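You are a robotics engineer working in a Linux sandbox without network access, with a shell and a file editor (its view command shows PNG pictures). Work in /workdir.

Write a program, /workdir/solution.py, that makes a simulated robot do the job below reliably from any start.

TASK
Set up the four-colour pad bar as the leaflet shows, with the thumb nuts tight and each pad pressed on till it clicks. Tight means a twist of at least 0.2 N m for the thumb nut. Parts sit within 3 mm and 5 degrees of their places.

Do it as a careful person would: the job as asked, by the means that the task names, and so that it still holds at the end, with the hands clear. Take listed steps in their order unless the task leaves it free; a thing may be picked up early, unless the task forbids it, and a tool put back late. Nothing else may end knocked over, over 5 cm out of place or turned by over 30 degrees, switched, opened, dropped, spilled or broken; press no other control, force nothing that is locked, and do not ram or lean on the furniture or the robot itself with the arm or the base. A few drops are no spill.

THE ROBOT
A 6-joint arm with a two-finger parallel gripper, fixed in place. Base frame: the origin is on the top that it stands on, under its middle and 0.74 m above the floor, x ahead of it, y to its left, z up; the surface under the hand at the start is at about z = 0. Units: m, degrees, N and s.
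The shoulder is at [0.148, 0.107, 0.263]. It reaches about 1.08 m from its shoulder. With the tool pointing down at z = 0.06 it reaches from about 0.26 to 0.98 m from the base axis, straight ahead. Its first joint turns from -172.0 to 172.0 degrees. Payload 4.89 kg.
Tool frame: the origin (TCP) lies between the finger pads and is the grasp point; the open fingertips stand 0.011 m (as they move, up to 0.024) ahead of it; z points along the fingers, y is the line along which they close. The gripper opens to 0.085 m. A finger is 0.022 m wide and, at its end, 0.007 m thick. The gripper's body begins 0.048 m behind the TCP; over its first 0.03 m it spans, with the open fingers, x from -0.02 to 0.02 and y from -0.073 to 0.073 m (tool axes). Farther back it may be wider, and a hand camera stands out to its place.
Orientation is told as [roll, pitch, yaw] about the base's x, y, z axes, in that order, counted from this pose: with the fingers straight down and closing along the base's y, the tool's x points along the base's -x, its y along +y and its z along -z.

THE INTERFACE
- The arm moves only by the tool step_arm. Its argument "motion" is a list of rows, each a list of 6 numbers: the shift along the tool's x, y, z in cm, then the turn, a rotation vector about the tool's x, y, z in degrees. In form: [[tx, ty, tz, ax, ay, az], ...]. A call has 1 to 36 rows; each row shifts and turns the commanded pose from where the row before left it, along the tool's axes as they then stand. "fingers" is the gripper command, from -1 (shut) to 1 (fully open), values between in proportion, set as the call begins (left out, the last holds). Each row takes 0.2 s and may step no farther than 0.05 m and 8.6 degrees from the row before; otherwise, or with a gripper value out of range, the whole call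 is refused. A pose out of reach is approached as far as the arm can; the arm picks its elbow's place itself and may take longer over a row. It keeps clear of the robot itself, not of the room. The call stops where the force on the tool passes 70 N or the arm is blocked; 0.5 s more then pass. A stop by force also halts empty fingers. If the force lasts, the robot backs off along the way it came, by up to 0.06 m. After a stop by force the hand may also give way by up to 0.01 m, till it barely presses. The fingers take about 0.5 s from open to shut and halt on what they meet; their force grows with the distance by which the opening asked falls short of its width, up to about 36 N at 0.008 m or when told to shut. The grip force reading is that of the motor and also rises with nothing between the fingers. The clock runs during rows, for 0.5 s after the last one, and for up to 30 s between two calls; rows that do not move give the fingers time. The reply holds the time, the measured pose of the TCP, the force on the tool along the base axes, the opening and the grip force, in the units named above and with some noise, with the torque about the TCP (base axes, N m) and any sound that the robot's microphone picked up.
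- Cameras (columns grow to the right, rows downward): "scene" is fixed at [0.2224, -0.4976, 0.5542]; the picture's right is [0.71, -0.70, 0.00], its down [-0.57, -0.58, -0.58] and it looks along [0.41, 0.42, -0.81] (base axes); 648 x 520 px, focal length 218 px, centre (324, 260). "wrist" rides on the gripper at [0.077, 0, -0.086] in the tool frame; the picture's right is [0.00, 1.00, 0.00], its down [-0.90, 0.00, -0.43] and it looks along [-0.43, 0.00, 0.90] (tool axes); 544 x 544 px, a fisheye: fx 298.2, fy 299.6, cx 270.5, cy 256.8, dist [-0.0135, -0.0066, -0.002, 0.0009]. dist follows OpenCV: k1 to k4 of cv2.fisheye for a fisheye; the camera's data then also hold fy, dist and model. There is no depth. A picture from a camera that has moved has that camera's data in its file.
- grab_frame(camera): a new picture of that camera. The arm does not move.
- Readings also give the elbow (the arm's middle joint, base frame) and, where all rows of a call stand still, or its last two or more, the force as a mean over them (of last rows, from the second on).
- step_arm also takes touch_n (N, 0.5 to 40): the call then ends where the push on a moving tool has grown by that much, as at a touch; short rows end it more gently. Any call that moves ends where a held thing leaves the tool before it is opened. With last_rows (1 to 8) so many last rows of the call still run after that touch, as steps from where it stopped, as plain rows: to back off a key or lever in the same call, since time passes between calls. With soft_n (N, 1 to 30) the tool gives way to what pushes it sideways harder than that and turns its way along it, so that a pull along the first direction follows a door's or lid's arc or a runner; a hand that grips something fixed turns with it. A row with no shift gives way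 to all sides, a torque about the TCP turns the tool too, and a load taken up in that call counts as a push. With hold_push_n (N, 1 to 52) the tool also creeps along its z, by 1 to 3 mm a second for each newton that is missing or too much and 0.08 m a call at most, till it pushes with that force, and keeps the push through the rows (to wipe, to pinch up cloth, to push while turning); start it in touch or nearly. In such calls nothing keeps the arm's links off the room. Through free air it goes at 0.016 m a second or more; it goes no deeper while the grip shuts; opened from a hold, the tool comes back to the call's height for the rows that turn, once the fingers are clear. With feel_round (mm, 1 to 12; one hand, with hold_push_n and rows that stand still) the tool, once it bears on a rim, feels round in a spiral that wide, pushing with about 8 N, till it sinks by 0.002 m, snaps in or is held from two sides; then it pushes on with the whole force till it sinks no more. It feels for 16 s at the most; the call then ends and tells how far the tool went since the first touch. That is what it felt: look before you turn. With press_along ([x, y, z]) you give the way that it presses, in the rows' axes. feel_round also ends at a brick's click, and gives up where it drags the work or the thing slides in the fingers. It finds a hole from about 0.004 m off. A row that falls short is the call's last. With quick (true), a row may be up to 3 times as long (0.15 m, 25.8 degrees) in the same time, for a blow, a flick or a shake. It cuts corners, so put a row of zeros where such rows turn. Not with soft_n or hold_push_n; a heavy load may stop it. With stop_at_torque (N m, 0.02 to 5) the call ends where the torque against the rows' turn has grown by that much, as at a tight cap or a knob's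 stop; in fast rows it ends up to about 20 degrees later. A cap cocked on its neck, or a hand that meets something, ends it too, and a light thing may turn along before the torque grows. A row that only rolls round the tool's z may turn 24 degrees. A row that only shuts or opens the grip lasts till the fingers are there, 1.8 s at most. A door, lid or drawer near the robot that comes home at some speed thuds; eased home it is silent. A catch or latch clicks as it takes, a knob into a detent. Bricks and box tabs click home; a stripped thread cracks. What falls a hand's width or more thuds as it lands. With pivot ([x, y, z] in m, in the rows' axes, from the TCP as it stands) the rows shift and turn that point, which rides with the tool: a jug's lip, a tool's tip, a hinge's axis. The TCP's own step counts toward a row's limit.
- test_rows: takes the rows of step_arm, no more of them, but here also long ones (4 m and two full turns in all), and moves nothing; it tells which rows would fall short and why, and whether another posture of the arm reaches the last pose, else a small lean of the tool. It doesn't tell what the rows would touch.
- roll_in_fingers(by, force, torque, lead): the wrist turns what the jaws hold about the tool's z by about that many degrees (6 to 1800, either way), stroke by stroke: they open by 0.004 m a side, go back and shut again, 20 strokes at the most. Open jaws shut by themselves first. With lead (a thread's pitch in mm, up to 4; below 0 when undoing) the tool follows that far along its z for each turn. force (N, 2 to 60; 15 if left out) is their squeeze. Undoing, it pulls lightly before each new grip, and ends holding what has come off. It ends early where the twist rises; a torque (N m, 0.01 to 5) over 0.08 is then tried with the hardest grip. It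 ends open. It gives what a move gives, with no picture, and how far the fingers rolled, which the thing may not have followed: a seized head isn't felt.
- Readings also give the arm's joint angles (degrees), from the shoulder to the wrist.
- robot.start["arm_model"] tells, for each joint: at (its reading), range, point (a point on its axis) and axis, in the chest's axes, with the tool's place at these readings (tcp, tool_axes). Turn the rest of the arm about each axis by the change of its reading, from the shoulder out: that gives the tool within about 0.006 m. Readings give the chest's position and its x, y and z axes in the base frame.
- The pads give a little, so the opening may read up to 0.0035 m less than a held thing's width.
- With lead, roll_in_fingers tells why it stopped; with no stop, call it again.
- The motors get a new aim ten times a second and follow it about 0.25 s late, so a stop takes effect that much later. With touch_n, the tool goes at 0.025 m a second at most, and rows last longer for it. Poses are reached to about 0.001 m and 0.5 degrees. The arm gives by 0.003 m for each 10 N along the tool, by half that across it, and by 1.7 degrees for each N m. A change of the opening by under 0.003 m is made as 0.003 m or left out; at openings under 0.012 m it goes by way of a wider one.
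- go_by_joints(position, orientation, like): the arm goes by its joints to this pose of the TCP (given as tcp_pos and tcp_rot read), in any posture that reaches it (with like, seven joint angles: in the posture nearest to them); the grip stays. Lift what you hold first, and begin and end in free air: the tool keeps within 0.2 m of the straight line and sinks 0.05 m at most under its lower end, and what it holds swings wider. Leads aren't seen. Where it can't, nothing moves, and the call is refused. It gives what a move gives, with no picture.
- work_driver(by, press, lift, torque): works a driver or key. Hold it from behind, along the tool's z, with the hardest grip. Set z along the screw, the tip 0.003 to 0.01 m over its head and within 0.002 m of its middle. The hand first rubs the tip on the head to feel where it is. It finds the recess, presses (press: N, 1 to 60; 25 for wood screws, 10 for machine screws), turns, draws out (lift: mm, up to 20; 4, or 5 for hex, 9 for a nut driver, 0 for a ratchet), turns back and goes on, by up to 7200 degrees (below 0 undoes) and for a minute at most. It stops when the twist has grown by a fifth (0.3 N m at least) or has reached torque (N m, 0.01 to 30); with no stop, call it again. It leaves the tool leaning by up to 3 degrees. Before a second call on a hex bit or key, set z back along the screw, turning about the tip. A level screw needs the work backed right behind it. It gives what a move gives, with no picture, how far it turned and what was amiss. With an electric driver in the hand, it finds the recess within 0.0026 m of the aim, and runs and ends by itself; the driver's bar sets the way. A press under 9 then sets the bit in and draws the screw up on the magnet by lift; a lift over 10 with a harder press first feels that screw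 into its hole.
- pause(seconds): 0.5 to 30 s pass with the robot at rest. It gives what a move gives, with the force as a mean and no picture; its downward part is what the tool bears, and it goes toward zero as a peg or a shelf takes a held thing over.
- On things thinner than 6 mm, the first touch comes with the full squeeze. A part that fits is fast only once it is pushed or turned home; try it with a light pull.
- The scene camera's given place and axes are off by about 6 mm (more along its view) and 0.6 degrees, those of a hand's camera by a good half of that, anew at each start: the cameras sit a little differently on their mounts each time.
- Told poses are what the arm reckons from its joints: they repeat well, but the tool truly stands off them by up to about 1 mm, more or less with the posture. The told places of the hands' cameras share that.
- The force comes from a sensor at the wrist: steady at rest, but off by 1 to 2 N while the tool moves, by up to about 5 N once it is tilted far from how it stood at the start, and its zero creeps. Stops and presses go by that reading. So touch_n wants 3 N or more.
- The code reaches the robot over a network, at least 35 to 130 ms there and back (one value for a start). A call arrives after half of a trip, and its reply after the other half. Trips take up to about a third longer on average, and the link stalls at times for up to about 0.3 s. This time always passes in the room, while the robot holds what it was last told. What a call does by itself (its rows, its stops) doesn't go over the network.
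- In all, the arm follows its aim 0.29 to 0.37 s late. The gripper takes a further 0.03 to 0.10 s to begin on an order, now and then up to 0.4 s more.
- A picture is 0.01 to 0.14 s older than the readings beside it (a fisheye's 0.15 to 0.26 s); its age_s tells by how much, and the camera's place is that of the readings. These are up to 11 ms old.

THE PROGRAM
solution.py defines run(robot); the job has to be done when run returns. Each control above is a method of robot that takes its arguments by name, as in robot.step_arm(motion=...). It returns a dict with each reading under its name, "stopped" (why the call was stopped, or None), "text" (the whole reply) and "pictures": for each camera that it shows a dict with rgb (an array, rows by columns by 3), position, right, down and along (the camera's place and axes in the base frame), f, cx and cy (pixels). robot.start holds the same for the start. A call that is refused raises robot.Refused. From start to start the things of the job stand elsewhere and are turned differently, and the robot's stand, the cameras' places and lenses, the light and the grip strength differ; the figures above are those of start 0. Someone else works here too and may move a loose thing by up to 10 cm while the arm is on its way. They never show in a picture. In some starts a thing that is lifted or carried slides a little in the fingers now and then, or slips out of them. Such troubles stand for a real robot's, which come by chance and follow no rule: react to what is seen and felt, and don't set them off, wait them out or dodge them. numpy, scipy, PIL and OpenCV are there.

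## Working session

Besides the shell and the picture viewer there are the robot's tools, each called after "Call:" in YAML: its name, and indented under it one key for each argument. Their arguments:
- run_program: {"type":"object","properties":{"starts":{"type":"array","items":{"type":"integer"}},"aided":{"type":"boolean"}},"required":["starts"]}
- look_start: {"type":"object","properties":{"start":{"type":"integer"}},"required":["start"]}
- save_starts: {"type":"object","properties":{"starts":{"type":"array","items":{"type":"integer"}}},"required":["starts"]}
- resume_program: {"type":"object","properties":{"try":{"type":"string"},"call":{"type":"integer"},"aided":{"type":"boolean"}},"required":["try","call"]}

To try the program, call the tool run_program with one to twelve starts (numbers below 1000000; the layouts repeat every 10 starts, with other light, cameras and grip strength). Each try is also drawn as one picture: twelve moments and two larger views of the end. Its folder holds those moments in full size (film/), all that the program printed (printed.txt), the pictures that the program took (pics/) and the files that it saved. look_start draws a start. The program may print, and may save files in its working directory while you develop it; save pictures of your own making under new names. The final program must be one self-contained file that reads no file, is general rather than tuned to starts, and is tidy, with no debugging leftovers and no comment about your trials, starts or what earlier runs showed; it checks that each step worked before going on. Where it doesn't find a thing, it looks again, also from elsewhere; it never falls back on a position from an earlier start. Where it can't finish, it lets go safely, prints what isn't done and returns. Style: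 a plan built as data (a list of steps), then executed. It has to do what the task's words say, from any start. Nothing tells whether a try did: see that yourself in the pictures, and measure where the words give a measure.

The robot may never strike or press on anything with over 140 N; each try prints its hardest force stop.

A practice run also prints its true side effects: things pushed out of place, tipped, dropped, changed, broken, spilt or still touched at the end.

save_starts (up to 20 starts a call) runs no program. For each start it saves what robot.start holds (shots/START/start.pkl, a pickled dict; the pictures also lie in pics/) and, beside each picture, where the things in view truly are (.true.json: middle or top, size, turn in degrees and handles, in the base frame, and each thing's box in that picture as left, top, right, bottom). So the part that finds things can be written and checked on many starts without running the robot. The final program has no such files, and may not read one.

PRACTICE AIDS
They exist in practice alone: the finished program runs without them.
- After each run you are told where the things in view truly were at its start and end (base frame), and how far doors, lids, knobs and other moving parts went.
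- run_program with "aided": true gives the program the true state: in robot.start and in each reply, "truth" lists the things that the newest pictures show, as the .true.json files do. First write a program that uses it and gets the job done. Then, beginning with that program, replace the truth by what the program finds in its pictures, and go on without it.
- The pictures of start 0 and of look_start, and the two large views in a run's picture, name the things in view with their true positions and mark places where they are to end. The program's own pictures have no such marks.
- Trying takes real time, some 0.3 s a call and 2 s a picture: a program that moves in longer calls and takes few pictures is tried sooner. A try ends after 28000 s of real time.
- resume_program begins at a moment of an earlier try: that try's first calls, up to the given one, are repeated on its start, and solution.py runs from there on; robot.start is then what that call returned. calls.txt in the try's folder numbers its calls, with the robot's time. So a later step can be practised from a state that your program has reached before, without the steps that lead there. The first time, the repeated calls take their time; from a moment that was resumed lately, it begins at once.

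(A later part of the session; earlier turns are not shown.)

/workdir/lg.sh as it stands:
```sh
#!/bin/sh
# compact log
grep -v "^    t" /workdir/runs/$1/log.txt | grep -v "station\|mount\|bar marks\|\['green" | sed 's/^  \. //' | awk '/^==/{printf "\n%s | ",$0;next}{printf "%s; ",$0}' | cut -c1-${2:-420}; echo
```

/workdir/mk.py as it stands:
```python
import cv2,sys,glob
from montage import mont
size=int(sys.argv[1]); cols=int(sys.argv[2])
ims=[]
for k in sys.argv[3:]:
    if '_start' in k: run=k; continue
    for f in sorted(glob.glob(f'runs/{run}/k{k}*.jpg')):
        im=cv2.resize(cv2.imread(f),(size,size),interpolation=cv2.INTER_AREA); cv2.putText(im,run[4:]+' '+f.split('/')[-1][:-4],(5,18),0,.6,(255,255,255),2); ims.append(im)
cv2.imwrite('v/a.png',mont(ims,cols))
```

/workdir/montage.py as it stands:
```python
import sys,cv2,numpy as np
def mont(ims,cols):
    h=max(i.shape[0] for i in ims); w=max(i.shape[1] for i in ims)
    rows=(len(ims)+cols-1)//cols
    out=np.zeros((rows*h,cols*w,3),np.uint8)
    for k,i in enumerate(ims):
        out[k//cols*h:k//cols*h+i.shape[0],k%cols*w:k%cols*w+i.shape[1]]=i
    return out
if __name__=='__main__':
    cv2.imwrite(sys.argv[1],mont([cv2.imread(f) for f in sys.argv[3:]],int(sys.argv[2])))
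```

```bash
cd /workdir; echo "--0"; ./lg.sh 015_start0 900 | tail -9; echo "--9"; ./lg.sh 015_start9 900 | tail -8;  echo "--3"; ./lg.sh 015_start3 1500 | tail -8
```

```text
--0
== holder red 276.2 | look holder [-0.28 -0.1  -0.  ] 1.0 0.995; gripped [-0.08  0.14 -0.28] 0.995 0.983 0.042; in hand [-0.65 -0.1   1.  ] [-0.    0.69 -0.  ] 0.798 0.99 0.042; SLID; left 8.899 of 25.0 off [ 0.37 -0.3 ] [0.17 0.22 0.18] [-0.6 -0.4 -1.2]; left -0.818 of 25.0 off [-0.43 -0.1 ] [ 0.08 -0.48 -0.22] [0.94 3.05 6.66]; 
== holder blue 312.4 | DRAG holder [ 0.59 -0.75  0.  ] [-0.03  0.06  0.  ] tilt 165.0; look holder [-0.34  0.14 -0.  ] 0.988 0.995; agree [-0.51  2.13  0.57] [-0.33 -0.35  0.3 ]; agree [ 0.81 -2.59  4.26] [0.4  0.29 0.08]; look holder [ 2.27 -2.1  -0.  ] 0.94 0.996; gripped [-0.4   0.1   0.11] 0.901 0.981 0.042; in hand [-0.67 -0.02  0.76] [-0.    0.47  0.  ] 0.783 0.95 0.042; SLID; left 24.673 of 25.0 off [-0.82 -0.  ] [ 0.04 -0.16 -0.09] [-0.4 -0.4 -2.1]; left 23.835 of 25.0 off [-0.22 -0.  ] [ 0.04  0.44 -0.09] [-0.4 -0.1 -2.1]; left -0.711 of 25.0 off [-0.32 -0.  ] [ 0.04 -0.26 -0.09] [-0.4 -0.3  0.4]; 
== holder yellow 360.6 | DRAG holder [ 0.73 -0.79  0.  ] [-0.13  0.13  0.  ] tilt 145.0; look holder [-0.36  0.45 -0.  ] 0.99 0.992; agree [-0.83  3.3   2.45] [-0.19 -0.05 -0.03]; look holder [ 4.44 -4.55 -0.  ] 1.0 0.987; gripped [0.13 0.03 0.3 ] 0.985 0.897 0.042; in hand [-0.85  0.01  1.26] [-0.    0.77 -0.  ] 0.804 0.99 0.042; SLID; left -0.532 of 25.0 off [ 0.75 -0.1 ] [-0.05 -0.05  0.23] [-1.5 -0.6  0.1]; 
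== nut green 406.8 | look nut [-0.15  0.11 -0.  ] 0.901 1.0; gripped [-0.26  0.04  0.43] 1.0 0.995 0.026; in hand [-0.1  0.  -0. ] [-0.43 -0.12 -0.  ] 0.988 1.0 0.026; left 7.437 of 15.0 off [-0.32 -0.18] [ 0.02 -0.28 -0.07] [-0.5 -0.5  0.1]; sank 9.1 the force on the tool passed its limit at 70 N (the readings are from after the stop); the commanded pose is now the measured one; SETBACK stopped in row 4: the force on the tool passed its limit at 72 N (the readings are from after the stop); the commanded pose is now the measured one; 
== nut green 585.6 | agree [1.04 0.09 6.19] [0.2  0.1  0.05]; look nut [-0.34  0.2   0.  ] 0.882 1.0; gripped [2.34 0.07 0.05] 0.952 1.0 0.024; in hand [ 0.02 -0.02 -0.13] [-0.5  -0.15 -0.  ] 0.916 0.952 0.024; left 12.315 of 15.0 off [ 0.46 -0.58] [ 0.24 -0.11 -0.17] [-0.5 -0.5  0.5]; left 12.267 of 15.0 off [-0.14 -0.18] [-0.16  0.19  0.23] [-1.1 -0.8  1.7]; left 12.052 of 15.0 off [-0.24  0.02] [-0.06  0.09  0.23] [-1.2 -0.8  1.1]; left 12.013 of 15.0 off [ 0.26 -0.28] [-0.06  0.09  0.23] [-0.7  0.   0.7]; left 15.233 of 15.0 off [0.61 0.44] [-0.06  0.09 -0.27] [-0.8 -0.5  0.8]; left 12.007 of 15.0 off [0.11 0.5 ] [-0.06  0.09 -0.27] [-0.4 -0.5  1. ]; left 11.898 of 15.0 off [-0.09 -0.76] [-0.06 -0.41  0.22] [-0.2 -1.7  1.4]; left 11.862 of 15.0 off [-0.29  0.  ] [0.44 0.09 0.23] [-0.7 -0.6  0.7]; left 14.85 of 15.0 off [0.26 0.12] [-0.06  0.09 -0.27] [-1.6 -1.3  0.7]; left 14.912 of 
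== nut green 640.2 | look nut [-0.28  0.33  0.  ] 0.845 1.0; gripped [-0.19  0.15  0.05] 0.965 0.998 0.026; in hand [-0.03 -0.01 -0.02] [-0.27 -0.01  0.  ] 0.953 0.965 0.026; left 12.736 of 15.0 off [-0.17 -0.45] [-0.08 -0.16 -0.07] [-0.6 -0.8  1. ]; left 12.676 of 15.0 off [-0.17 -0.35] [-0.08 -0.16 -0.07] [-0.6 -1.5  1.1]; left 12.556 of 15.0 off [-0.27  0.35] [-0.08  0.34 -0.08] [-1.1 -1.2  1.4]; left 12.382 of 15.0 off [0.53 0.25] [ 0.02 -0.06 -0.07] [-0.5 -1.4  2. ]; left 12.358 of 15.0 off [-0.12 -0.02] [-0.08 -0.16 -0.07] [-0.6 -1.3  1.4]; left 15.516 of 15.0 off [ 0.08 -0.47] [-0.08 -0.06 -0.07] [-0.8 -0.8  1. ]; left 14.136 of 15.0 off [ 0.48 -0.22] [0.41 0.24 0.32] [ 0.2 -1.  -0.2]; left 14.209 of 15.0 off [-0.52  0.33] [-0.09  0.24  0.32] [-0.9 -0.9 -0.1]; left 13.867 of 15.0 off [-0.47  0.25] [ 0.02 -0.36 -0.17] [-3.  -0.8 -0.9]; left 14.886 of 15.0 off [ 0.23 -0.15] [ 0.02  
== nut green 703.6 | look nut [-0.57  0.22 -0.  ] 0.875 1.0; gripped [-0.26  0.12  0.55] 0.976 1.0 0.024; in hand [-0.01  0.01 -0.1 ] [-0.39  0.02 -0.  ] 0.951 0.975 0.024; left 12.437 of 15.0 off [-0.18  0.07] [ 0.04  0.09 -0.17] [ 0.1 -0.2  1. ]; left 12.243 of 15.0 off [-0.38  0.27] [-0.06  0.09  0.33] [-0.7 -0.8  1.3]; left 12.012 of 15.0 off [-0.28 -0.03] [-0.06  0.09 -0.17] [-1.1 -0.4  1. ]; left 11.968 of 15.0 off [ 0.72 -0.13] [-0.06  0.09 -0.17] [-0.6 -0.2  1.1]; left 11.787 of 15.0 off [-0.43 -0.61] [-0.06 -0.31  0.22] [-0.4 -0.4  1.6]; left 11.66 of 15.0 off [-0.03 -0.05] [-0.06 -0.31  0.22] [-1.   0.   0.8]; left 11.717 of 15.0 off [ 0.17 -0.51] [-0.06  0.19 -0.27] [-1.   0.   1.5]; left 11.703 of 15.0 off [-0.03  0.55] [-0.06  0.19 -0.27] [-0.8 -0.6  1.6]; left 14.898 of 15.0 off [ 0.22 -0.23] [0.04 0.09 0.23] [-0.6 -0.7  1.1]; left 14.63 of 15.0 off [0.22 0.97] [0.04 0.09 0
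== nut green 767.5 | look nut [-0.49  0.85 -0.  ] 0.874 1.0; gripped [-0.16 -0.04  0.04] 0.964 0.998 0.024; in hand [-0.01  0.03 -0.08] [-0.27 -0.02 -0.  ] 0.964 0.952 0.024; left 12.49 of 15.0 off [-0.22 -0.59] [ 0.02 -0.05  0.13] [-1.  -1.4  0.9]; left 12.572 of 15.0 off [-0.12 -0.39] [ 0.02 -0.05  0.13] [-0.4 -1.   1.3]; left 12.399 of 15.0 off [-0.22 -0.09] [ 0.02 -0.05  0.13] [-0.7 -0.7  0.6]; left 12.208 of 15.0 off [-0.02  0.01] [ 0.02 -0.05 -0.37] [-0.3  0.   1.6]; left 15.311 of 15.0 off [0.23 0.63] [ 0.02 -0.05  0.13] [ 0.1 -1.4  1.3]; left 12.079 of 15.0 off [0.43 0.19] [ 0.02 -0.05  0.13] [ 0.  -1.3  1. ]; left 12.135 of 15.0 off [ 0.03 -0.57] [ 0.02 -0.05  0.13] [-0.6 -0.3  2.1]; left 11.854 of 15.0 off [-0.07  0.39] [ 0.02  0.35 -0.27] [-0.7 -0.7  1.3]; left 14.96 of 15.0 off [ 0.18 -0.39] [ 0.02  0.35 -0.27] [-1.4 -0.4  0.6]; left 14.228 of 15.0 off [0.58 0.31] [ 0.02 -0.1

--9
== nut red 599.2 | look nut [-0.34 -0.52 -0.  ] 0.908 1.0; gripped [-0.2   0.22 -0.07] 1.0 1.0 0.025; in hand [-0.18  0.    0.01] [-0.49 -0.12  0.  ] 1.0 1.0 0.025; left 7.394 of 15.0 off [ 0.13 -0.43] [0.18 0.3  0.14] [0.1 0.3 1. ]; sank 6.8 the twist at the wrist rose to the torque asked for; 
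== nut blue 782.2 | look nut [ 0.25  0.14 -0.  ] 0.818 1.0; gripped [ 0.04  0.08 -0.23] 1.0 0.999 0.026; in hand [ 0.24  0.13 -0.34] [-0.55 -0.01  0.  ] 0.963 1.0 0.025; left 6.202 of 15.0 off [-0.31 -0.58] [ 0.05  0.15 -0.16] [0.3 0.2 0.1]; sank 7.3 the twist at the wrist rose to the torque asked for; 
== nut yellow 964.8 | look nut [ 0.02 -0.21 -0.  ] 0.929 0.965; gripped [-7.33  0.99 -0.98] 0.234 0.569 0.024; SETBACK the fingers did not shut on the nut as they should; 
== nut yellow 975.9 | look nut [-0.36  0.49 -0.  ] 0.939 0.967; gripped [-6.15 -0.88 -0.26] 0.429 0.614 0.024; SETBACK the fingers did not shut on the nut as they should; 
== nut yellow 986.8 | look nut [-0.23 -0.02 -0.  ] 0.908 0.951; gripped [-8.18  2.73  0.13] 0.351 0.416 0.024; SETBACK the fingers did not shut on the nut as they should; 
== nut yellow 997.4 | look nut [ 0.04 -0.06  0.  ] 0.909 0.947; gripped [-3.39  0.19  0.55] 0.179 0.843 0.024; SETBACK the fingers did not shut on the nut as they should; 
== nut yellow 1008.1 | look nut [ 0.24 -0.26 -0.  ] 0.919 0.957; gripped [-7.09  1.24  0.24] 0.342 0.559 0.024; SETBACK the fingers did not shut on the nut as they should; 

--3
agree [-0.47  0.35  2.2 ] [ 0.1  -0.2   0.04]; 
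== green spacer green 93.3 | look green spacer [-0.1   0.37 -0.  ] 0.892 0.985; gripped [ 0.21  0.17 -0.18] 0.967 0.971 0.042; in hand [-0.27 -0.01  0.41] [ 0.   -0.21 -0.  ] 0.894 0.956 0.042; left -0.126 of 33.0 off [-0.21 -0.68] [0.24 0.09 0.03] [-1.5  0.   0.5]; 
== red spacer red 124.1 | RELOCATE nut [ 0.2  -0.27  0.01] False tilt 180.0 0.86; look nut [-0.39 -0.1   0.  ] 0.8 1.0; gripped [-0.01 -0.    0.16] 0.978 0.992 0.026; RELOCATE blue spacer [ 0.14 -0.42  0.01] False tilt 180.0 0.573; look blue spacer [-0.31  0.16 -0.  ] 0.952 1.0; gripped [0.33 0.23 0.53] 0.938 1.0 0.042; RELOCATE blue spacer [ 0.14 -0.42  0.01] False tilt 180.0 0.306; look blue spacer [ 0.5   0.09 -0.  ] 0.964 0.999; gripped [-0.4   0.16  0.22] 0.938 0.988 0.042; RELOCATE blue spacer [ 0.14 -0.42  0.01] False tilt 180.0 0.306; look blue spacer [ 0.51  0.42 -0.  ] 0.905 0.996; gripped [-0.66  0.17  0.16] 0.904 0.983 0.042; RELOCATE blue spacer [ 0.14 -0.42  0.01] False tilt 180.0 0.306; look blue spacer [ 0.83  0.48 -0.  ] 0.909 0.998; gripped [-0.39  0.18 -0.1 ] 0.9 0.981 0.042; RELOCATE blue spacer [ 0.14 -0.42  0.01] False tilt 180.0 0.305; look blue spacer [ 0.27  0.06 -0.  ] 0.92 0.999; gripped [-0.03  0.18  0.37] 0.904 0.991 0.042; SETBACK there is no way to grip the red spacer; 
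== red spacer red 1482.5 | RELOCATE blue spacer [ 0.14 -0.42  0.01] False tilt 180.0 0.306; look blue spacer [ 0.46  0.33 -0.  ] 0.94 0.998; gripped [-0.24  0.18 -0.17] 0.907 0.987 0.042; RELOCATE blue spacer [ 0.14 -0.42  0.01] False tilt 180.0 0.306; look blue spacer [ 0.37  0.23 -0.  ] 0.924 0.996; gripped [ 0.24  0.17 -0.19] 0.9 0.983 0.042; RELOCATE blue spacer [ 0.14 -0.42  0.01] False tilt 180.0 0.306; look blue spacer [ 0.94  0.52 -0.  ] 0.944 0.996; gripped [-0.08  0.18 -0.34] 0.88 0.984 0.042; RELOCATE blue spacer [ 0.14 -0.42  0.01] False tilt 180.0 0.305; look blue spacer [ 0.73  0.36 -0.  ] 0.952 0.997; gripped [-0.15  0.18 -0.09] 0.927 0.989 0.042; RELOCATE blue spacer [ 0.14 -0.42  0.01] False tilt 180.0 0.306; look blue spacer [ 0.51  0.12 -0.  ] 0.968 0.997; gripped [-0.49  0.14  0.24] 0.919 0.983 0.042; RELOCATE blue spacer [ 0.14 -0.42  0.01] False tilt 180.0 0.306; look blue spacer [ 0.39  0.4  -0.  ] 0.912 0.996; gripped [-0.25  0.2   0.07] 0.935 0.985 0.042; SETBACK there is no way to grip the red spacer; 
== red spacer red 2871.7 | RELOCATE blue spacer [ 0.14 -0.42  0.01] False tilt 180.0 0.305; look blue spacer [ 0.33  0.16 -0.  ] 0.976 0.998; gripped [-0.42  0.17  0.11] 0.931 0.992 0.042; RELOCATE blue spacer [ 0.14 -0.42  0.01] False tilt 180.0 0.306; look blue spacer [ 0.4   0.15 -0.  ] 0.976 0.999; gripped [-0.49  0.16 -0.12] 0.93 0.996 0.042; RELOCATE blue spacer [ 0.14 -0.42  0.01] False tilt 180.0 0.306; look blue spacer [ 1.03  0.22 -0.  ] 0.976 0.999; gripped [-0.43  0.17  0.05] 0.95 0.988 0.042; SETBACK stopped in row 3: the held thing left the tool; the commanded pose is now the measured one; 
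== red spacer red 3563.6 | RELOCATE yellow spacer [ 0.13 -0.57  0.01] False tilt 180.0 0.387; look yellow spacer [ 0.1  -0.04  0.  ] 0.968 0.818; gripped [0.09 0.05 0.35] 0.907 0.877 0.042; RELOCATE yellow spacer [ 0.1  -0.48  0.01] False tilt 180.0 0.304; look yellow spacer [-4.18 -0.81 -0.  ] 0.365 0.742; gone yellow spacer [ 0.1  -0.48  0.01] 0.365 0.742; SETBACK the yellow spacer does not lie as it was thought to; 
== red spacer red 4034.3 | RELOCATE blue spacer [ 0.14 -0.42  0.01] False tilt 180.0 0.307; look blue spacer [-0.17 -0.06 -0.  ] 0.888 0.966; gripped [ 0.13  0.15 -0.24] 0.804 0.967 0.042; RELOCATE blue spacer [ 0.14 -0.42  0.01] False tilt 180.0 0.306; look blue spacer [ 0.75  0.13 -0.  ] 0.952 0.963; gripped [0.08 0.12 0.29] 0.892 0.959 0.042; RELOCATE yellow spacer [ 0.08 -0.48  0.01] False tilt 180.0 0.327; look yellow spacer [-0.36  0.29 -0.  ] 0.98 0.911; gripped [0.08 0.13 0.56] 0.973 0.953 0.042; RELOCATE yellow spacer [ 0.08 -0.46  0.01] False tilt 180.0 0.311; look yellow spacer [ 0.49  0.37 -0.  ] 0.988 0.921; gripped [-0.94  0.16 -0.04] 0.988 0.951 0.042; RELOCATE yellow spacer [ 0.08 -0.46  0.01] False tilt 180.0 0.312; look yellow spacer [ 0.16  0.06 -0.  ] 0.992 0.913; gripped [0.1  0.14 0.19] 0.992 0.95 0.042; RELOCATE yellow spacer [ 0.08 -0.46  0.01] False tilt 180.0 0.312; look yellow spacer [ 0.1   0.04 -0.  ] 0.984 0.908; gripped [0.16 0.16 0.3 ] 0.985 0.958 0.042; SETBACK there is no way to grip the red spacer; 
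```

```bash
cd /workdir && grep -n -A14 "== nut green 406" runs/015_start0/log.txt | cut -c1-420; echo; grep -n -B6 -A6 "passed its limit" runs/015_start8/log.txt | cut -c1-420; ls runs/015_start9 | tail -32 | tr '\n' ' '
```

```text
89:  . == nut green 406.8
90-  . look nut [-0.15  0.11 -0.  ] 0.901 1.0
91-  . gripped [-0.26  0.04  0.43] 1.0 0.995 0.026
92-  . in hand [-0.1  0.  -0. ] [-0.43 -0.12 -0.  ] 0.988 1.0 0.026
93-    t428 [0.3182, -0.3565, 0.0753] F [-0.5 -0.5  0.1] T [0.12, -0.01, -0.02] gap 0.0252 36.1 {'touch_n': 4} TOUCH
94-  . left 7.437 of 15.0 off [-0.32 -0.18] [ 0.02 -0.28 -0.07] [-0.5 -0.5  0.1]
95-    t491 [0.3185, -0.3568, 0.0711] F [-0.39 -0.51 -0.7 ] T [0.08, -0.07, -0.01] gap 0.038 0.0 {} fingers rolled: 990.0 strokes: 7
96-    t553 [0.3184, -0.3565, 0.0679] F [-0.54 -0.52 -0.27] T [0.04, -0.06, -0.02] gap 0.0367 0.0 {} fingers rolled: 900.0 strokes: 6
97-    t584 [0.3182, -0.3565, 0.0662] F [ 0.1 -1.1  0.8] T [0.15, -0.01, -0.06] gap 0.0256 35.4 {} stopped: the force on the tool passed its limit at 70 N (the readings are from after the stop); the commanded pose is now the measured one fingers rolled: 303.0 strokes: 3
98-  . sank 9.1 the force on the tool passed its limit at 70 N (the readings are from after the stop); the commanded pose is now the measured one
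99-    t586 [0.3181, -0.3557, 0.082] F [-0.5 -0.3  0.9] T [0.1, -0.1, -0.02] gap 0.0 27.8 {} stopped in row 4: the force on the tool passed its limit at 72 N (the readings are from after the stop); the commanded pose is now the measured one
100-  . SETBACK stopped in row 4: the force on the tool passed its limit at 72 N (the readings are from after the stop); the commanded pose is now the measured one
101-  . == nut green 585.6
102-  . agree [1.04 0.09 6.19] [0.2  0.1  0.05]
103-  . look nut [-0.34  0.2   0.  ] 0.882 1.0

167-  . gripped [-0.01  0.09 -0.61] 0.869 0.837 0.024
168-  . in hand [-0.35 -0.02  0.48] [ 0.16 -0.18  0.  ] 0.952 0.857 0.024
169-    t909 [0.344, -0.4458, 0.0788] F [-1.2  1.1  2.1] T [-0.07, -0.13, 0.04] gap 0.0239 24.9 {'touch_n': 4} TOUCH
170-  . left 7.946 of 15.0 off [-0.37  0.25] [ 0.16  0.07 -0.09] [-1.2  1.1  2.1]
171-    t972 [0.3435, -0.4461, 0.0754] F [-0.63  0.88  0.76] T [-0.11, -0.11, 0.02] gap 0.0372 0.1 {} fingers rolled: 990.0 strokes: 7
172-    t1035 [0.344, -0.4467, 0.0714] F [-0.71  1.04  0.45] T [-0.14, -0.14, 0.01] gap 0.0372 0.0 {} fingers rolled: 900.0 strokes: 6
173:    t1065 [0.3439, -0.4465, 0.0697] F [-2.1  1.   0.6] T [-0.15, -0.13, -0.04] gap 0.0255 26.5 {} stopped: the force on the tool passed its limit at 70 N (the readings are from after the stop); the commanded pose is now the measured one fingers rolled: 278.0 strokes: 3
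174:  . sank 9.1 the force on the tool passed its limit at 70 N (the readings are from after the stop); the commanded pose is now the measured one
175-  . == nut yellow 1067.0
176-  . look nut [-0.32 -0.12 -0.  ] 0.905 1.0
177-  . gripped [-0.5   0.08 -0.11] 0.988 1.0 0.024
178-  . in hand [-0.02  0.    0.08] [ 0.1  -0.02  0.  ] 0.976 0.977 0.024
179-    t1085 [0.2862, -0.3879, 0.0831] F [-0.4  1.5  1.4] T [-0.1, 0.0, 0.0] gap 0.0239 24.5 {'touch_n': 4} TOUCH
180-  . left 7.707 of 15.0 off [-0.56 -0.16] [ 0.22 -0.26 -0.09] [-0.4  1.5  1.4]
k188_grip.jpg k188_grip.pkl k191_look.jpg k191_look.pkl k194_grip.jpg k194_grip.pkl k197_look.jpg k197_look.pkl k200_grip.jpg k200_grip.pkl k203_look.jpg k203_look.pkl k206_grip.jpg k206_grip.pkl k208_end.jpg k208_end.pkl log.txt pics printed.txt solution.py state_0.pkl state_1.pkl state_10.pkl state_11.pkl state_2.pkl state_3.pkl state_4.pkl state_5.pkl state_6.pkl state_7.pkl state_8.pkl state_9.pkl 
```

```bash
cd /workdir && for s in 0 2 5 6 7 8 9; do echo "-- $s"; grep -h "sank\|SETBACK\|pushed" runs/015_start$s/log.txt | cut -c1-130; done | head -120
```

```text
-- 0
  . SETBACK stopped in row 8: the held thing left the tool; the commanded pose is now the measured one
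  . sank 9.1 the force on the tool passed its limit at 70 N (the readings are from after the stop); the commanded pose is now the 
  . SETBACK stopped in row 4: the force on the tool passed its limit at 72 N (the readings are from after the stop); the commanded
  . SETBACK the nut does not go on
  . SETBACK the nut does not go on
  . SETBACK the nut does not go on
  . SETBACK the nut does not go on
-- 2
  . sank 9.0 the twist at the wrist rose to the torque asked for
  . sank 9.0 the twist at the wrist rose to the torque asked for
  . sank 7.6 the twist at the wrist rose to the torque asked for
  . sank 8.2 the twist at the wrist rose to the torque asked for
  . pushed 28 -1.745 heard: snap
  . pushed 28 -2.037 heard: snap
  . pushed 28 -1.447 heard: snap
  . pushed 28 -1.79 heard: snap
-- 5
  . SETBACK the yellow spacer does not lie as it was thought to
  . SETBACK stopped in row 5: the held thing left the tool; the commanded pose is now the measured one
  . sank 9.2 the twist at the wrist rose to the torque asked for
  . sank 9.1 the twist at the wrist rose to the torque asked for
  . sank 8.8 the twist at the wrist rose to the torque asked for
  . sank 6.8 the twist at the wrist rose to the torque asked for
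  . SETBACK the green pad does not go on
  . SETBACK there is no room to put the green pad down
  . SETBACK there is no room to put the green pad down
  . SETBACK there is no room to put the green pad down
  . pushed 28 -1.969 heard: snap
  . pushed 28 -1.462 heard: snap
  . pushed 28 -1.906 heard: snap
  . pushed 28 -2.119 heard: snap
-- 6
  . sank 8.9 it turns too hard, or the strokes slip, at about 0.26 N m
  . SETBACK the fingers did not shut on the nut as they should
  . SETBACK the fingers did not shut on the nut as they should
  . SETBACK the fingers did not shut on the nut as they should
  . SETBACK the fingers did not shut on the nut as they should
  . sank 8.6 the twist at the wrist rose to the torque asked for
  . sank 8.3 the twist at the wrist rose to the torque asked for
  . sank 6.5 the twist at the wrist rose to the torque asked for
  . pushed 28 -2.247 heard: snap
  . pushed 28 -2.494 heard: snap
  . pushed 28 -2.03 heard: snap
  . pushed 28 -2.41 heard: snap
-- 7
  . sank 10.2 the twist at the wrist rose to the torque asked for
  . sank 7.3 the twist at the wrist rose to the torque asked for
  . sank 9.9 the twist at the wrist rose to the torque asked for
  . sank 7.2 the twist at the wrist rose to the torque asked for
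  . pushed 28 -1.748 heard: snap
  . pushed 28 -1.731 heard: snap
  . pushed 28 -1.834 heard: snap
  . pushed 28 -1.783 heard: snap
-- 8
  . SETBACK stopped in row 5: the held thing left the tool; the commanded pose is now the measured one
  . SETBACK stopped in row 7: the held thing left the tool; the commanded pose is now the measured one
  . SETBACK the holder does not go on
  . SETBACK stopped in row 6: the held thing left the tool; the commanded pose is now the measured one
  . sank 6.2 the twist at the wrist rose to the torque asked for
  . SETBACK stopped in row 6: the held thing left the tool; the commanded pose is now the measured one
  . sank 6.0 the twist at the wrist rose to the torque asked for
  . sank 9.1 the force on the tool passed its limit at 70 N (the readings are from after the stop); the commanded pose is now the 
  . sank 9.7 the twist at the wrist rose to the torque asked for
  . pushed 28 -2.726 heard: snap
  . pushed 28 -2.22 heard: snap
  . pushed 28 -2.017 heard: snap
  . pushed 28 -1.934 heard: snap
-- 9
  . SETBACK stopped in row 5: the held thing left the tool; the commanded pose is now the measured one
  . SETBACK stopped in row 3: the held thing left the tool; the commanded pose is now the measured one
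  . SETBACK the fingers did not shut on the nut as they should
  . SETBACK the nut does not lie as it was thought to
  . sank 9.0 the twist at the wrist rose to the torque asked for
  . sank 6.8 the twist at the wrist rose to the torque asked for
  . sank 7.3 the twist at the wrist rose to the torque asked for
  . SETBACK the fingers did not shut on the nut as they should
  . SETBACK the fingers did not shut on the nut as they should
  . SETBACK the fingers did not shut on the nut as they should
  . SETBACK the fingers did not shut on the nut as they should
  . SETBACK the fingers did not shut on the nut as they should
```

```bash
cd /workdir && python mk.py 640 2 015_start9 185 188 191 194
```

```text
(no output)
```

View /workdir/v/a.png

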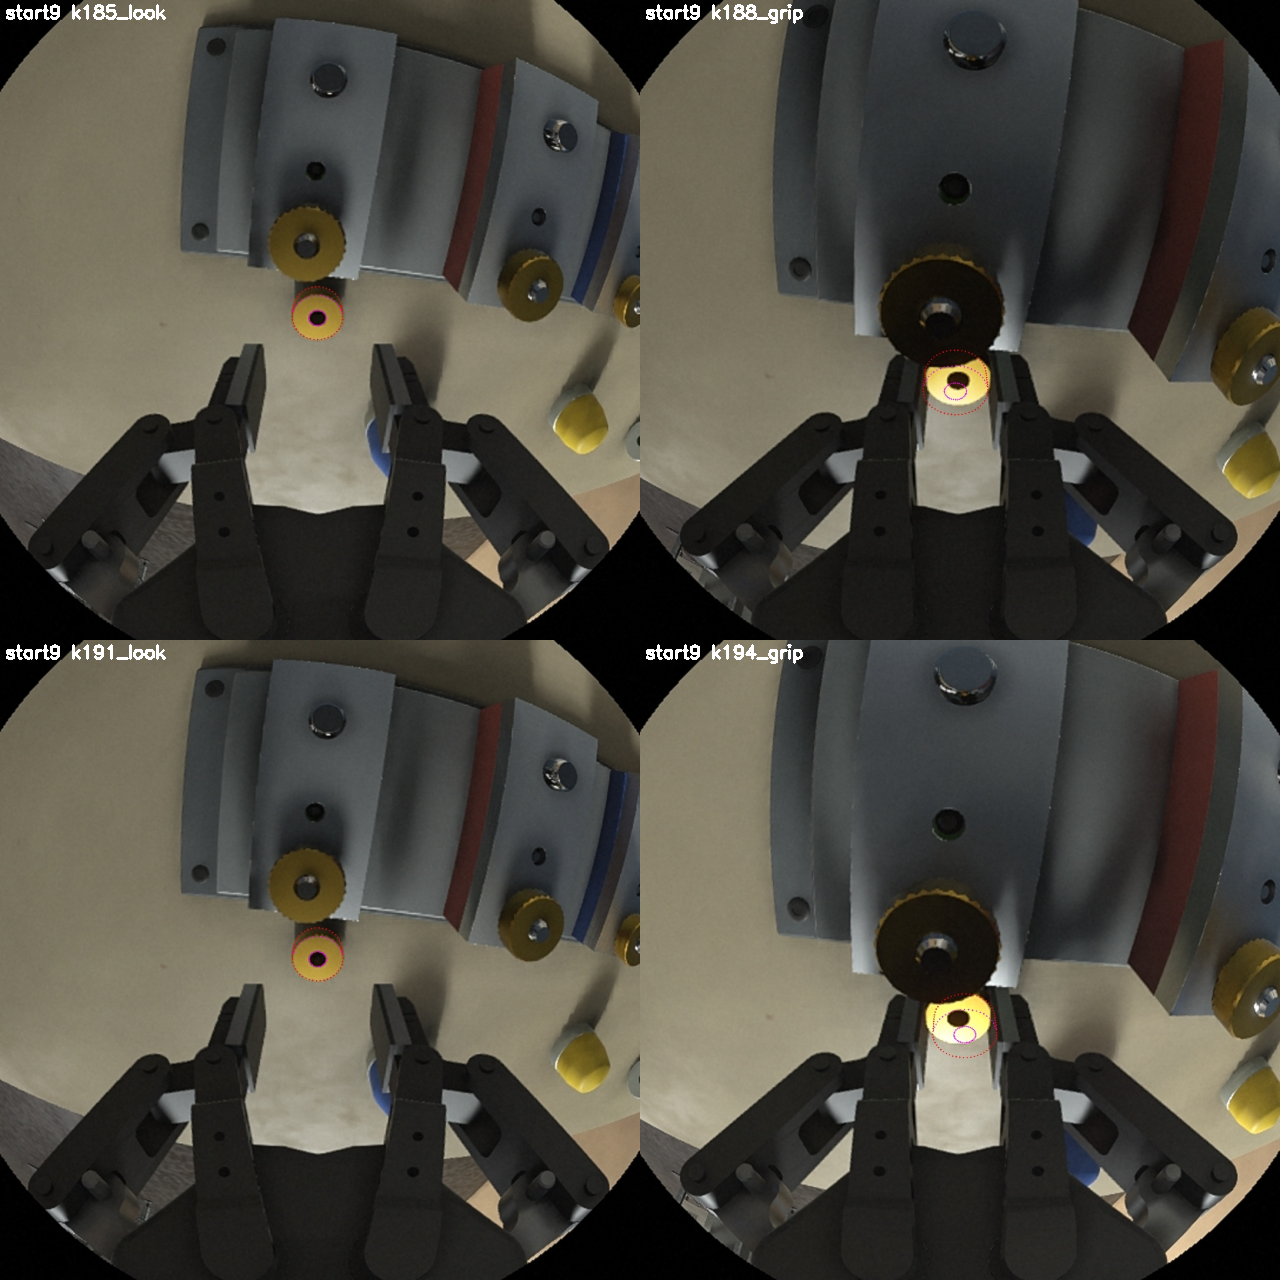

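```bash
cd /workdir && ./lg.sh 015_start5 2500 | grep "green pad"; echo; ./lg.sh 015_start6 400 | grep "nut red"; echo;  ./lg.sh 015_start8 2200 | grep "holder does not go"; ./lg.sh 015_start9 400 | grep "nut green";  ls runs/015_start5/*.jpg | tail -42 | xargs -n1 basename | tr '\n' ' '; ls runs/015_start5/pics | tail -4
```

```text
== green pad green 1143.4 | RELOCATE green pad [0.2  0.56 0.02] True tilt 158.0 0.604; look green pad [0.4  0.17 0.  ] 0.967 1.0; gripped [-0.18  3.05  0.32] 0.55 0.957 0.038; look green pad [-0.42 -0.49 -0.  ] 0.851 1.0; gripped [-0.01  0.18 -0.85] 0.88 0.993 0.043; agree [-0.16  0.33 -2.45] [-0.18  0.07  0.01]; agree [-0.16  0.63 -2.35] [-0.28 -0.03  0.01]; in hand [ 4.15 -0.27  0.3 ] [-1.41  7.01  0.02] 0.45 0.882 0.043; SLID; agree [ 0.55  0.66 -1.87] [-0.07  0.11 -0.11]; agree [-1.81  1.56  0.04] [-0.77 -0.09 -0.11]; left 19.8 of 8.0 off [1.59 1.86] [-0.78 -0.09 -0.01] [-1.2  0.2  1.3]; left 22.749 of 8.0 off [-0.21 -0.24] [0.1  0.11 0.09] [-0.3 -0.3 -0.1]; left 21.998 of 8.0 off [0.09 0.16] [-0.01  0.01  0.19] [ 1.   0.5 -0.2]; left 22.415 of 8.0 off [0.09 0.36] [0.   0.11 0.09] [ 0.1 -0.5  0.5]; left 21.653 of 8.0 off [0.04 0.18] [-0.06 -0.29 -0.21] [-0.2  0.2 -0.7]; left 22.4 of 8.0 off [-0.36 -0.16] [ 0.04 -0.29 -0.21] [ 0.  -0.6  0.1]; left 22.082 of 8.0 off [0.54 0.48] [-0.02  0.11  0.28] [ 0.8  0.8 -1.3]; left 22.442 of 8.0 off [-0.06 -0.36] [ 0.04  0.11 -0.21] [ 0.2 -0.9  0.1]; left 21.263 of 8.0 off [-0.01  0.76] [-0.16  0.01 -0.21] [ 0.4  1.2 -0.2]; left 22.903 of 8.0 off [-0.21 -0.54] [-0.12  0.01  0.29] [-0.1 -0.6  0.4]; left 19.683 of 8.0 off [0.29 0.7 ] [-0.16  0.01 -0.21] [-0.7  1.1 -1.1]; left 22.643 of 8.0 off [ 0.29 -0.28] [-0.06  0.01 -0.21] [-0.1 -0.8  0. ]; left 22.663 of 8.0 off [-0.51  0.3 ] [ 0.27 -0.18  0.39] [-0.3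 -0.4  0.5]; left 22.169 of 8.0 off [ 0.19 -0.18] [ 0.02 -0.09 -0.01] [ 0.2 -0.1  0.5]; SETBACK the green pad does not go on; 
== green pad green 1231.7 | SETBACK there is no room to put the green pad down; 
== green pad green 1256.3 | SETBACK there is no room to put the green pad down; 
== green pad green 1278.9 | SETBACK there is no room to put the green pad down; 
== green pad green 1301.5 | look green pad [ 1.9  0.2 -0. ] 0.871 1.0; gripped [ 0.09  0.2  -0.97] 0.916 0.992 0.043; in hand [ 0.01  0.04 -0.06] [-0.03  0.14  0.  ] 0.94 0.949 0.043; left 8.256 of 8.0 off [-0.11  0.41] [-0.02  0.05  0.01] [-0.1 -0.3  0.4]; left 8.232 of 8.0 off [-0.01  0.01] [-0.02  0.05  0.01] [ 0.2 -1.   0. ]; left 8.157 of 8.0 off [-0.01 -0.19] [-0.02  0.05  0.01] [-0.1 -0.7 -0.3]; left 8.099 of 8.0 off [-0.11 -0.09] [-0.02  0.05  0.01] [-0.4 -0.7  0.4]; left 5.247 of 8.0 off [0.04 1.23] [-0.12  0.05  0.01] [-0.9  3.2 -3.7]; left 7.462 of 8.0 off [ 0.04 -0.41] [-0.02  0.05  0.01] [-0.4 -0.7 -0.4]; left 5.834 of 8.0 off [0.54 0.93] [-0.12 -0.05  0.01] [ 1.5  3.4 -4.8]; left 7.791 of 8.0 off [-0.46 -0.81] [-0.02  0.05  0.01] [-0.4 -0.8  0. ]; left 8.144 of 8.0 off [0.19 0.01] [0.08 0.05 0.01] [ 0.  -0.9 -0.3]; left 8.228 of 8.0 off [0.09 0.01] [0.08 0.05 0.01] [-0.4 -0.7 -0.3]; left 1.389 of 8.0 off [-0.51  0.15] [-0.02 -0.35  0.01] [-0.7 -0.5  0.5]; pushed 28 -1.969 heard: snap; 

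== nut red 543.0 | look nut [-0.56  0.02  0.  ] 0.848 0.982; gripped [-4.73  0.81  0.52] 0.25 0.73 0.026; SETBACK the fingers did not shut on the nut as they should; 
== nut red 553.5 | look nut [-0.22  0.1  -0.  ] 0.857 0.994; gripped [-3.3  -0.27  0.2 ] 0.21 0.707 0.026; SETBACK the fingers did not shut on the nut as they should; 
== nut red 564.4 | look nut [-0.33 -0.14 -0.  ] 0.888 0.989; gripped [-4.31 -0.87  0.7 ] 0.225 0.666 0.026; SETBACK the fingers did not shut on the nut as they should; 
== nut red 575.7 | look nut [ 0.05  0.07 -0.  ] 0.876 0.99; gripped [-3.45  1.19  0.31] 0.165 0.716 0.025; SETBACK the fingers did not shut on the nut as they should; 
== nut red 586.8 | look nut [ 0.15  0.38 -0.  ] 0.879 1.0; gripped [0.58 0.12 0.32] 0.963 0.99 0.026; in hand [-0.33 -0.04  0.43] [0.15 0.03 0.  ] 0.926 0.963 0.026; left 7.405 of 15.0 off [0.5  0.39] [ 0.19 -0.12  0.11] [ 0.6 -0.2  1.4]; sank 8.6 the twist at the wrist rose to the torque asked for; 

== holder red 306.8 | look holder [-0.41 -0.21 -0.  ] 0.922 0.992; gripped [0.3  0.15 0.45] 0.906 0.989 0.042; in hand [-1.52 -0.15  1.91] [-0.    1.32 -0.  ] 0.789 0.9 0.042; SLID; left 22.837 of 25.0 off [ 0.18 -0.06] [ 0.13  0.17 -0.27] [-0.2  0.6  0.2]; left 22.627 of 25.0 off [-0.02  0.24] [-0.28 -0.03  0.23] [-0.7  0.7 -0.1]; left 22.723 of 25.0 off [ 0.48 -0.36] [ 0.23 -0.13 -0.17] [-1.1  0.1  0.4]; left 22.222 of 25.0 off [-0.12  0.04] [ 0.23 -0.23 -0.17] [-1.4  0.3 -0.5]; left 21.522 of 25.0 off [-0.07 -0.34] [ 0.03  0.27 -0.17] [-0.5  0.6  0.5]; left 20.522 of 25.0 off [0.13 0.32] [-0.48 -0.03  0.33] [-0.1  0.6 -1. ]; left 20.255 of 25.0 off [-0.27  0.06] [ 0.23 -0.13 -0.17] [-1.   0.   1.1]; left 20.066 of 25.0 off [0.23 0.02] [0.02 0.27 0.33] [-0.7  0.2  0.6]; left 20.17 of 25.0 off [-0.32 -0.46] [-0.18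 -0.13  0.03] [-0.5  0.   0.9]; left 3.504 of 25.0 off [-0.32 -0.56] [-0.28 -0.33  0.13] [-0.7 -0.1 -1.1]; agree [-2.86  0.14  0.01] [-0.08 -0.73  0.13]; agree [-2.85  0.28 -0.29] [ 0.02 -0.63  0.23]; left 4.204 of 25.0 off [-2.02 -2.52] [-0.27 -0.33 -0.07] [-1.5 -0.3  0.3]; left 3.916 of 25.0 off [-0.22 -0.1 ] [-0.07  0.37 -0.07] [-0.2  1.4  0.8]; agree [-1.81  0.35  0.65] [-0.08 -0.23  0.23]; agree [-2.01  0.56 -0.06] [-0.08 -0.53  0.33]; left 4.516 of 25.0 off [-1.02 -1.72] [-0.18 -0.33  0.13] [-0.6 -0.6 -1.3]; agree [-1.23 -1.08  0.66] [ 0.23  0.07 -0.07]; left 7.769 of 25.0 off [-1.52 -0.2 ] [ 0.04  0.07 -0.67] [-1.4  0.2 -1.2]; SETBACK the holder does not go on; 
== nut green 400.4 | look nut [-0.29 -0.58 -0.  ] 0.889 1.0; gripped [ 6.   -0.87  0.45] 0.328 0.0 0.015; SETBACK the fingers did not shut on the nut as they should; 
== nut green 412.7 | look nut [ 0.51  0.32 -0.  ] 0.05 0.0; gone nut [ 0.41 -0.58  0.01] 0.05 0.0; SETBACK the nut does not lie as it was thought to; 
== nut green 416.5 | look nut [-0.06  0.05 -0.  ] 0.818 1.0; gripped [-0.64  0.09  0.01] 0.987 0.997 0.024; in hand [-0.22 -0.    0.18] [-0.37  0.   -0.  ] 0.975 0.987 0.024; left 7.43 of 15.0 off [-0.3  -0.46] [-0.11 -0.09  0.04] [ 0.2 -0.7  1.1]; sank 9.0 the twist at the wrist rose to the torque asked for; 
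k126_look.jpg k129_grip.jpg k131_hand.jpg k135_set.jpg k136_look.jpg k139_grip.jpg k141_hand.jpg k147_set.jpg k148_look.jpg k151_grip.jpg k153_hand.jpg k159_set.jpg k160_look.jpg k163_grip.jpg k165_hand.jpg k171_set.jpg k172_look.jpg k175_grip.jpg k177_hand.jpg k183_set.jpg k184_look.jpg k187_grip.jpg k193_look.jpg k196_grip.jpg k199_hand.jpg k270_look.jpg k273_grip.jpg k275_hand.jpg k303_set.jpg k304_look.jpg k307_grip.jpg k309_hand.jpg k317_set.jpg k318_look.jpg k321_grip.jpg k323_hand.jpg k331_set.jpg k332_look.jpg k335_grip.jpg k337_hand.jpg k345_set.jpg k346_end.jpg 641_wrist.json
641_wrist.png
644_wrist.json
644_wrist.png
```

```bash
cd /workdir && python mk.py 500 3 015_start5 193 196 199 270 275 015_start6 '1[01]*grip' ; python - <<'EOF'
import cv2
im=cv2.imread('/workdir/v/a.png'); print(im.shape)
EOF
grep -A3 "green pad does not go" runs/015_start5/log.txt | cut -c1-200;  awk '/== green pad green 1231/,/== green pad green 1301/' runs/015_start5/log.txt | cut -c1-200
```

```text
(1500, 1500, 3)
  . SETBACK the green pad does not go on
  . == green pad green 1231.7
    t1240 [0.2376, 0.5241, 0.0419] F [-0.7 -0.9  0.9] T [0.1, -0.11, 0.0] gap 0.0424 35.4 {'touch_n': 4} TOUCH
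    t1247 [0.2372, 0.584, 0.042] F [-1.  -0.6  0.9] T [0.09, -0.19, 0.02] gap 0.0424 35.1 {'touch_n': 4} TOUCH
  . == green pad green 1231.7
    t1240 [0.2376, 0.5241, 0.0419] F [-0.7 -0.9  0.9] T [0.1, -0.11, 0.0] gap 0.0424 35.4 {'touch_n': 4} TOUCH
    t1247 [0.2372, 0.584, 0.042] F [-1.  -0.6  0.9] T [0.09, -0.19, 0.02] gap 0.0424 35.1 {'touch_n': 4} TOUCH
    t1255 [0.2979, 0.4842, 0.042] F [-0.6 -0.6  0.5] T [0.09, -0.13, 0.0] gap 0.0424 35.3 {'touch_n': 4} TOUCH
  . SETBACK there is no room to put the green pad down
  . == green pad green 1256.3
    t1263 [0.2979, 0.4844, 0.042] F [-0.3 -1.   0.9] T [0.09, -0.06, -0.01] gap 0.0424 35.2 {'touch_n': 4} TOUCH
    t1270 [0.2974, 0.5441, 0.0417] F [-0.5 -0.9  0.3] T [0.1, -0.09, 0.0] gap 0.0424 35.3 {'touch_n': 4} TOUCH
    t1277 [0.2986, 0.4246, 0.0419] F [-0.5 -0.7  0.4] T [0.08, -0.11, -0.01] gap 0.0424 35.7 {'touch_n': 4} TOUCH
  . SETBACK there is no room to put the green pad down
  . == green pad green 1278.9
    t1285 [0.2977, 0.4241, 0.0417] F [-0.4 -0.7  0.2] T [0.06, -0.11, 0.0] gap 0.042 35.4 {'touch_n': 4} TOUCH
    t1292 [0.2973, 0.4834, 0.0415] F [-0.5 -0.3  0.4] T [0.03, -0.12, 0.0] gap 0.042 36.0 {'touch_n': 4} TOUCH
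    t1300 [0.2993, 0.362, 0.0415] F [-0.8 -0.3  0.6] T [0.01, -0.13, -0.01] gap 0.042 35.7 {'touch_n': 4} TOUCH
  . SETBACK there is no room to put the green pad down
  . == green pad green 1301.5
```

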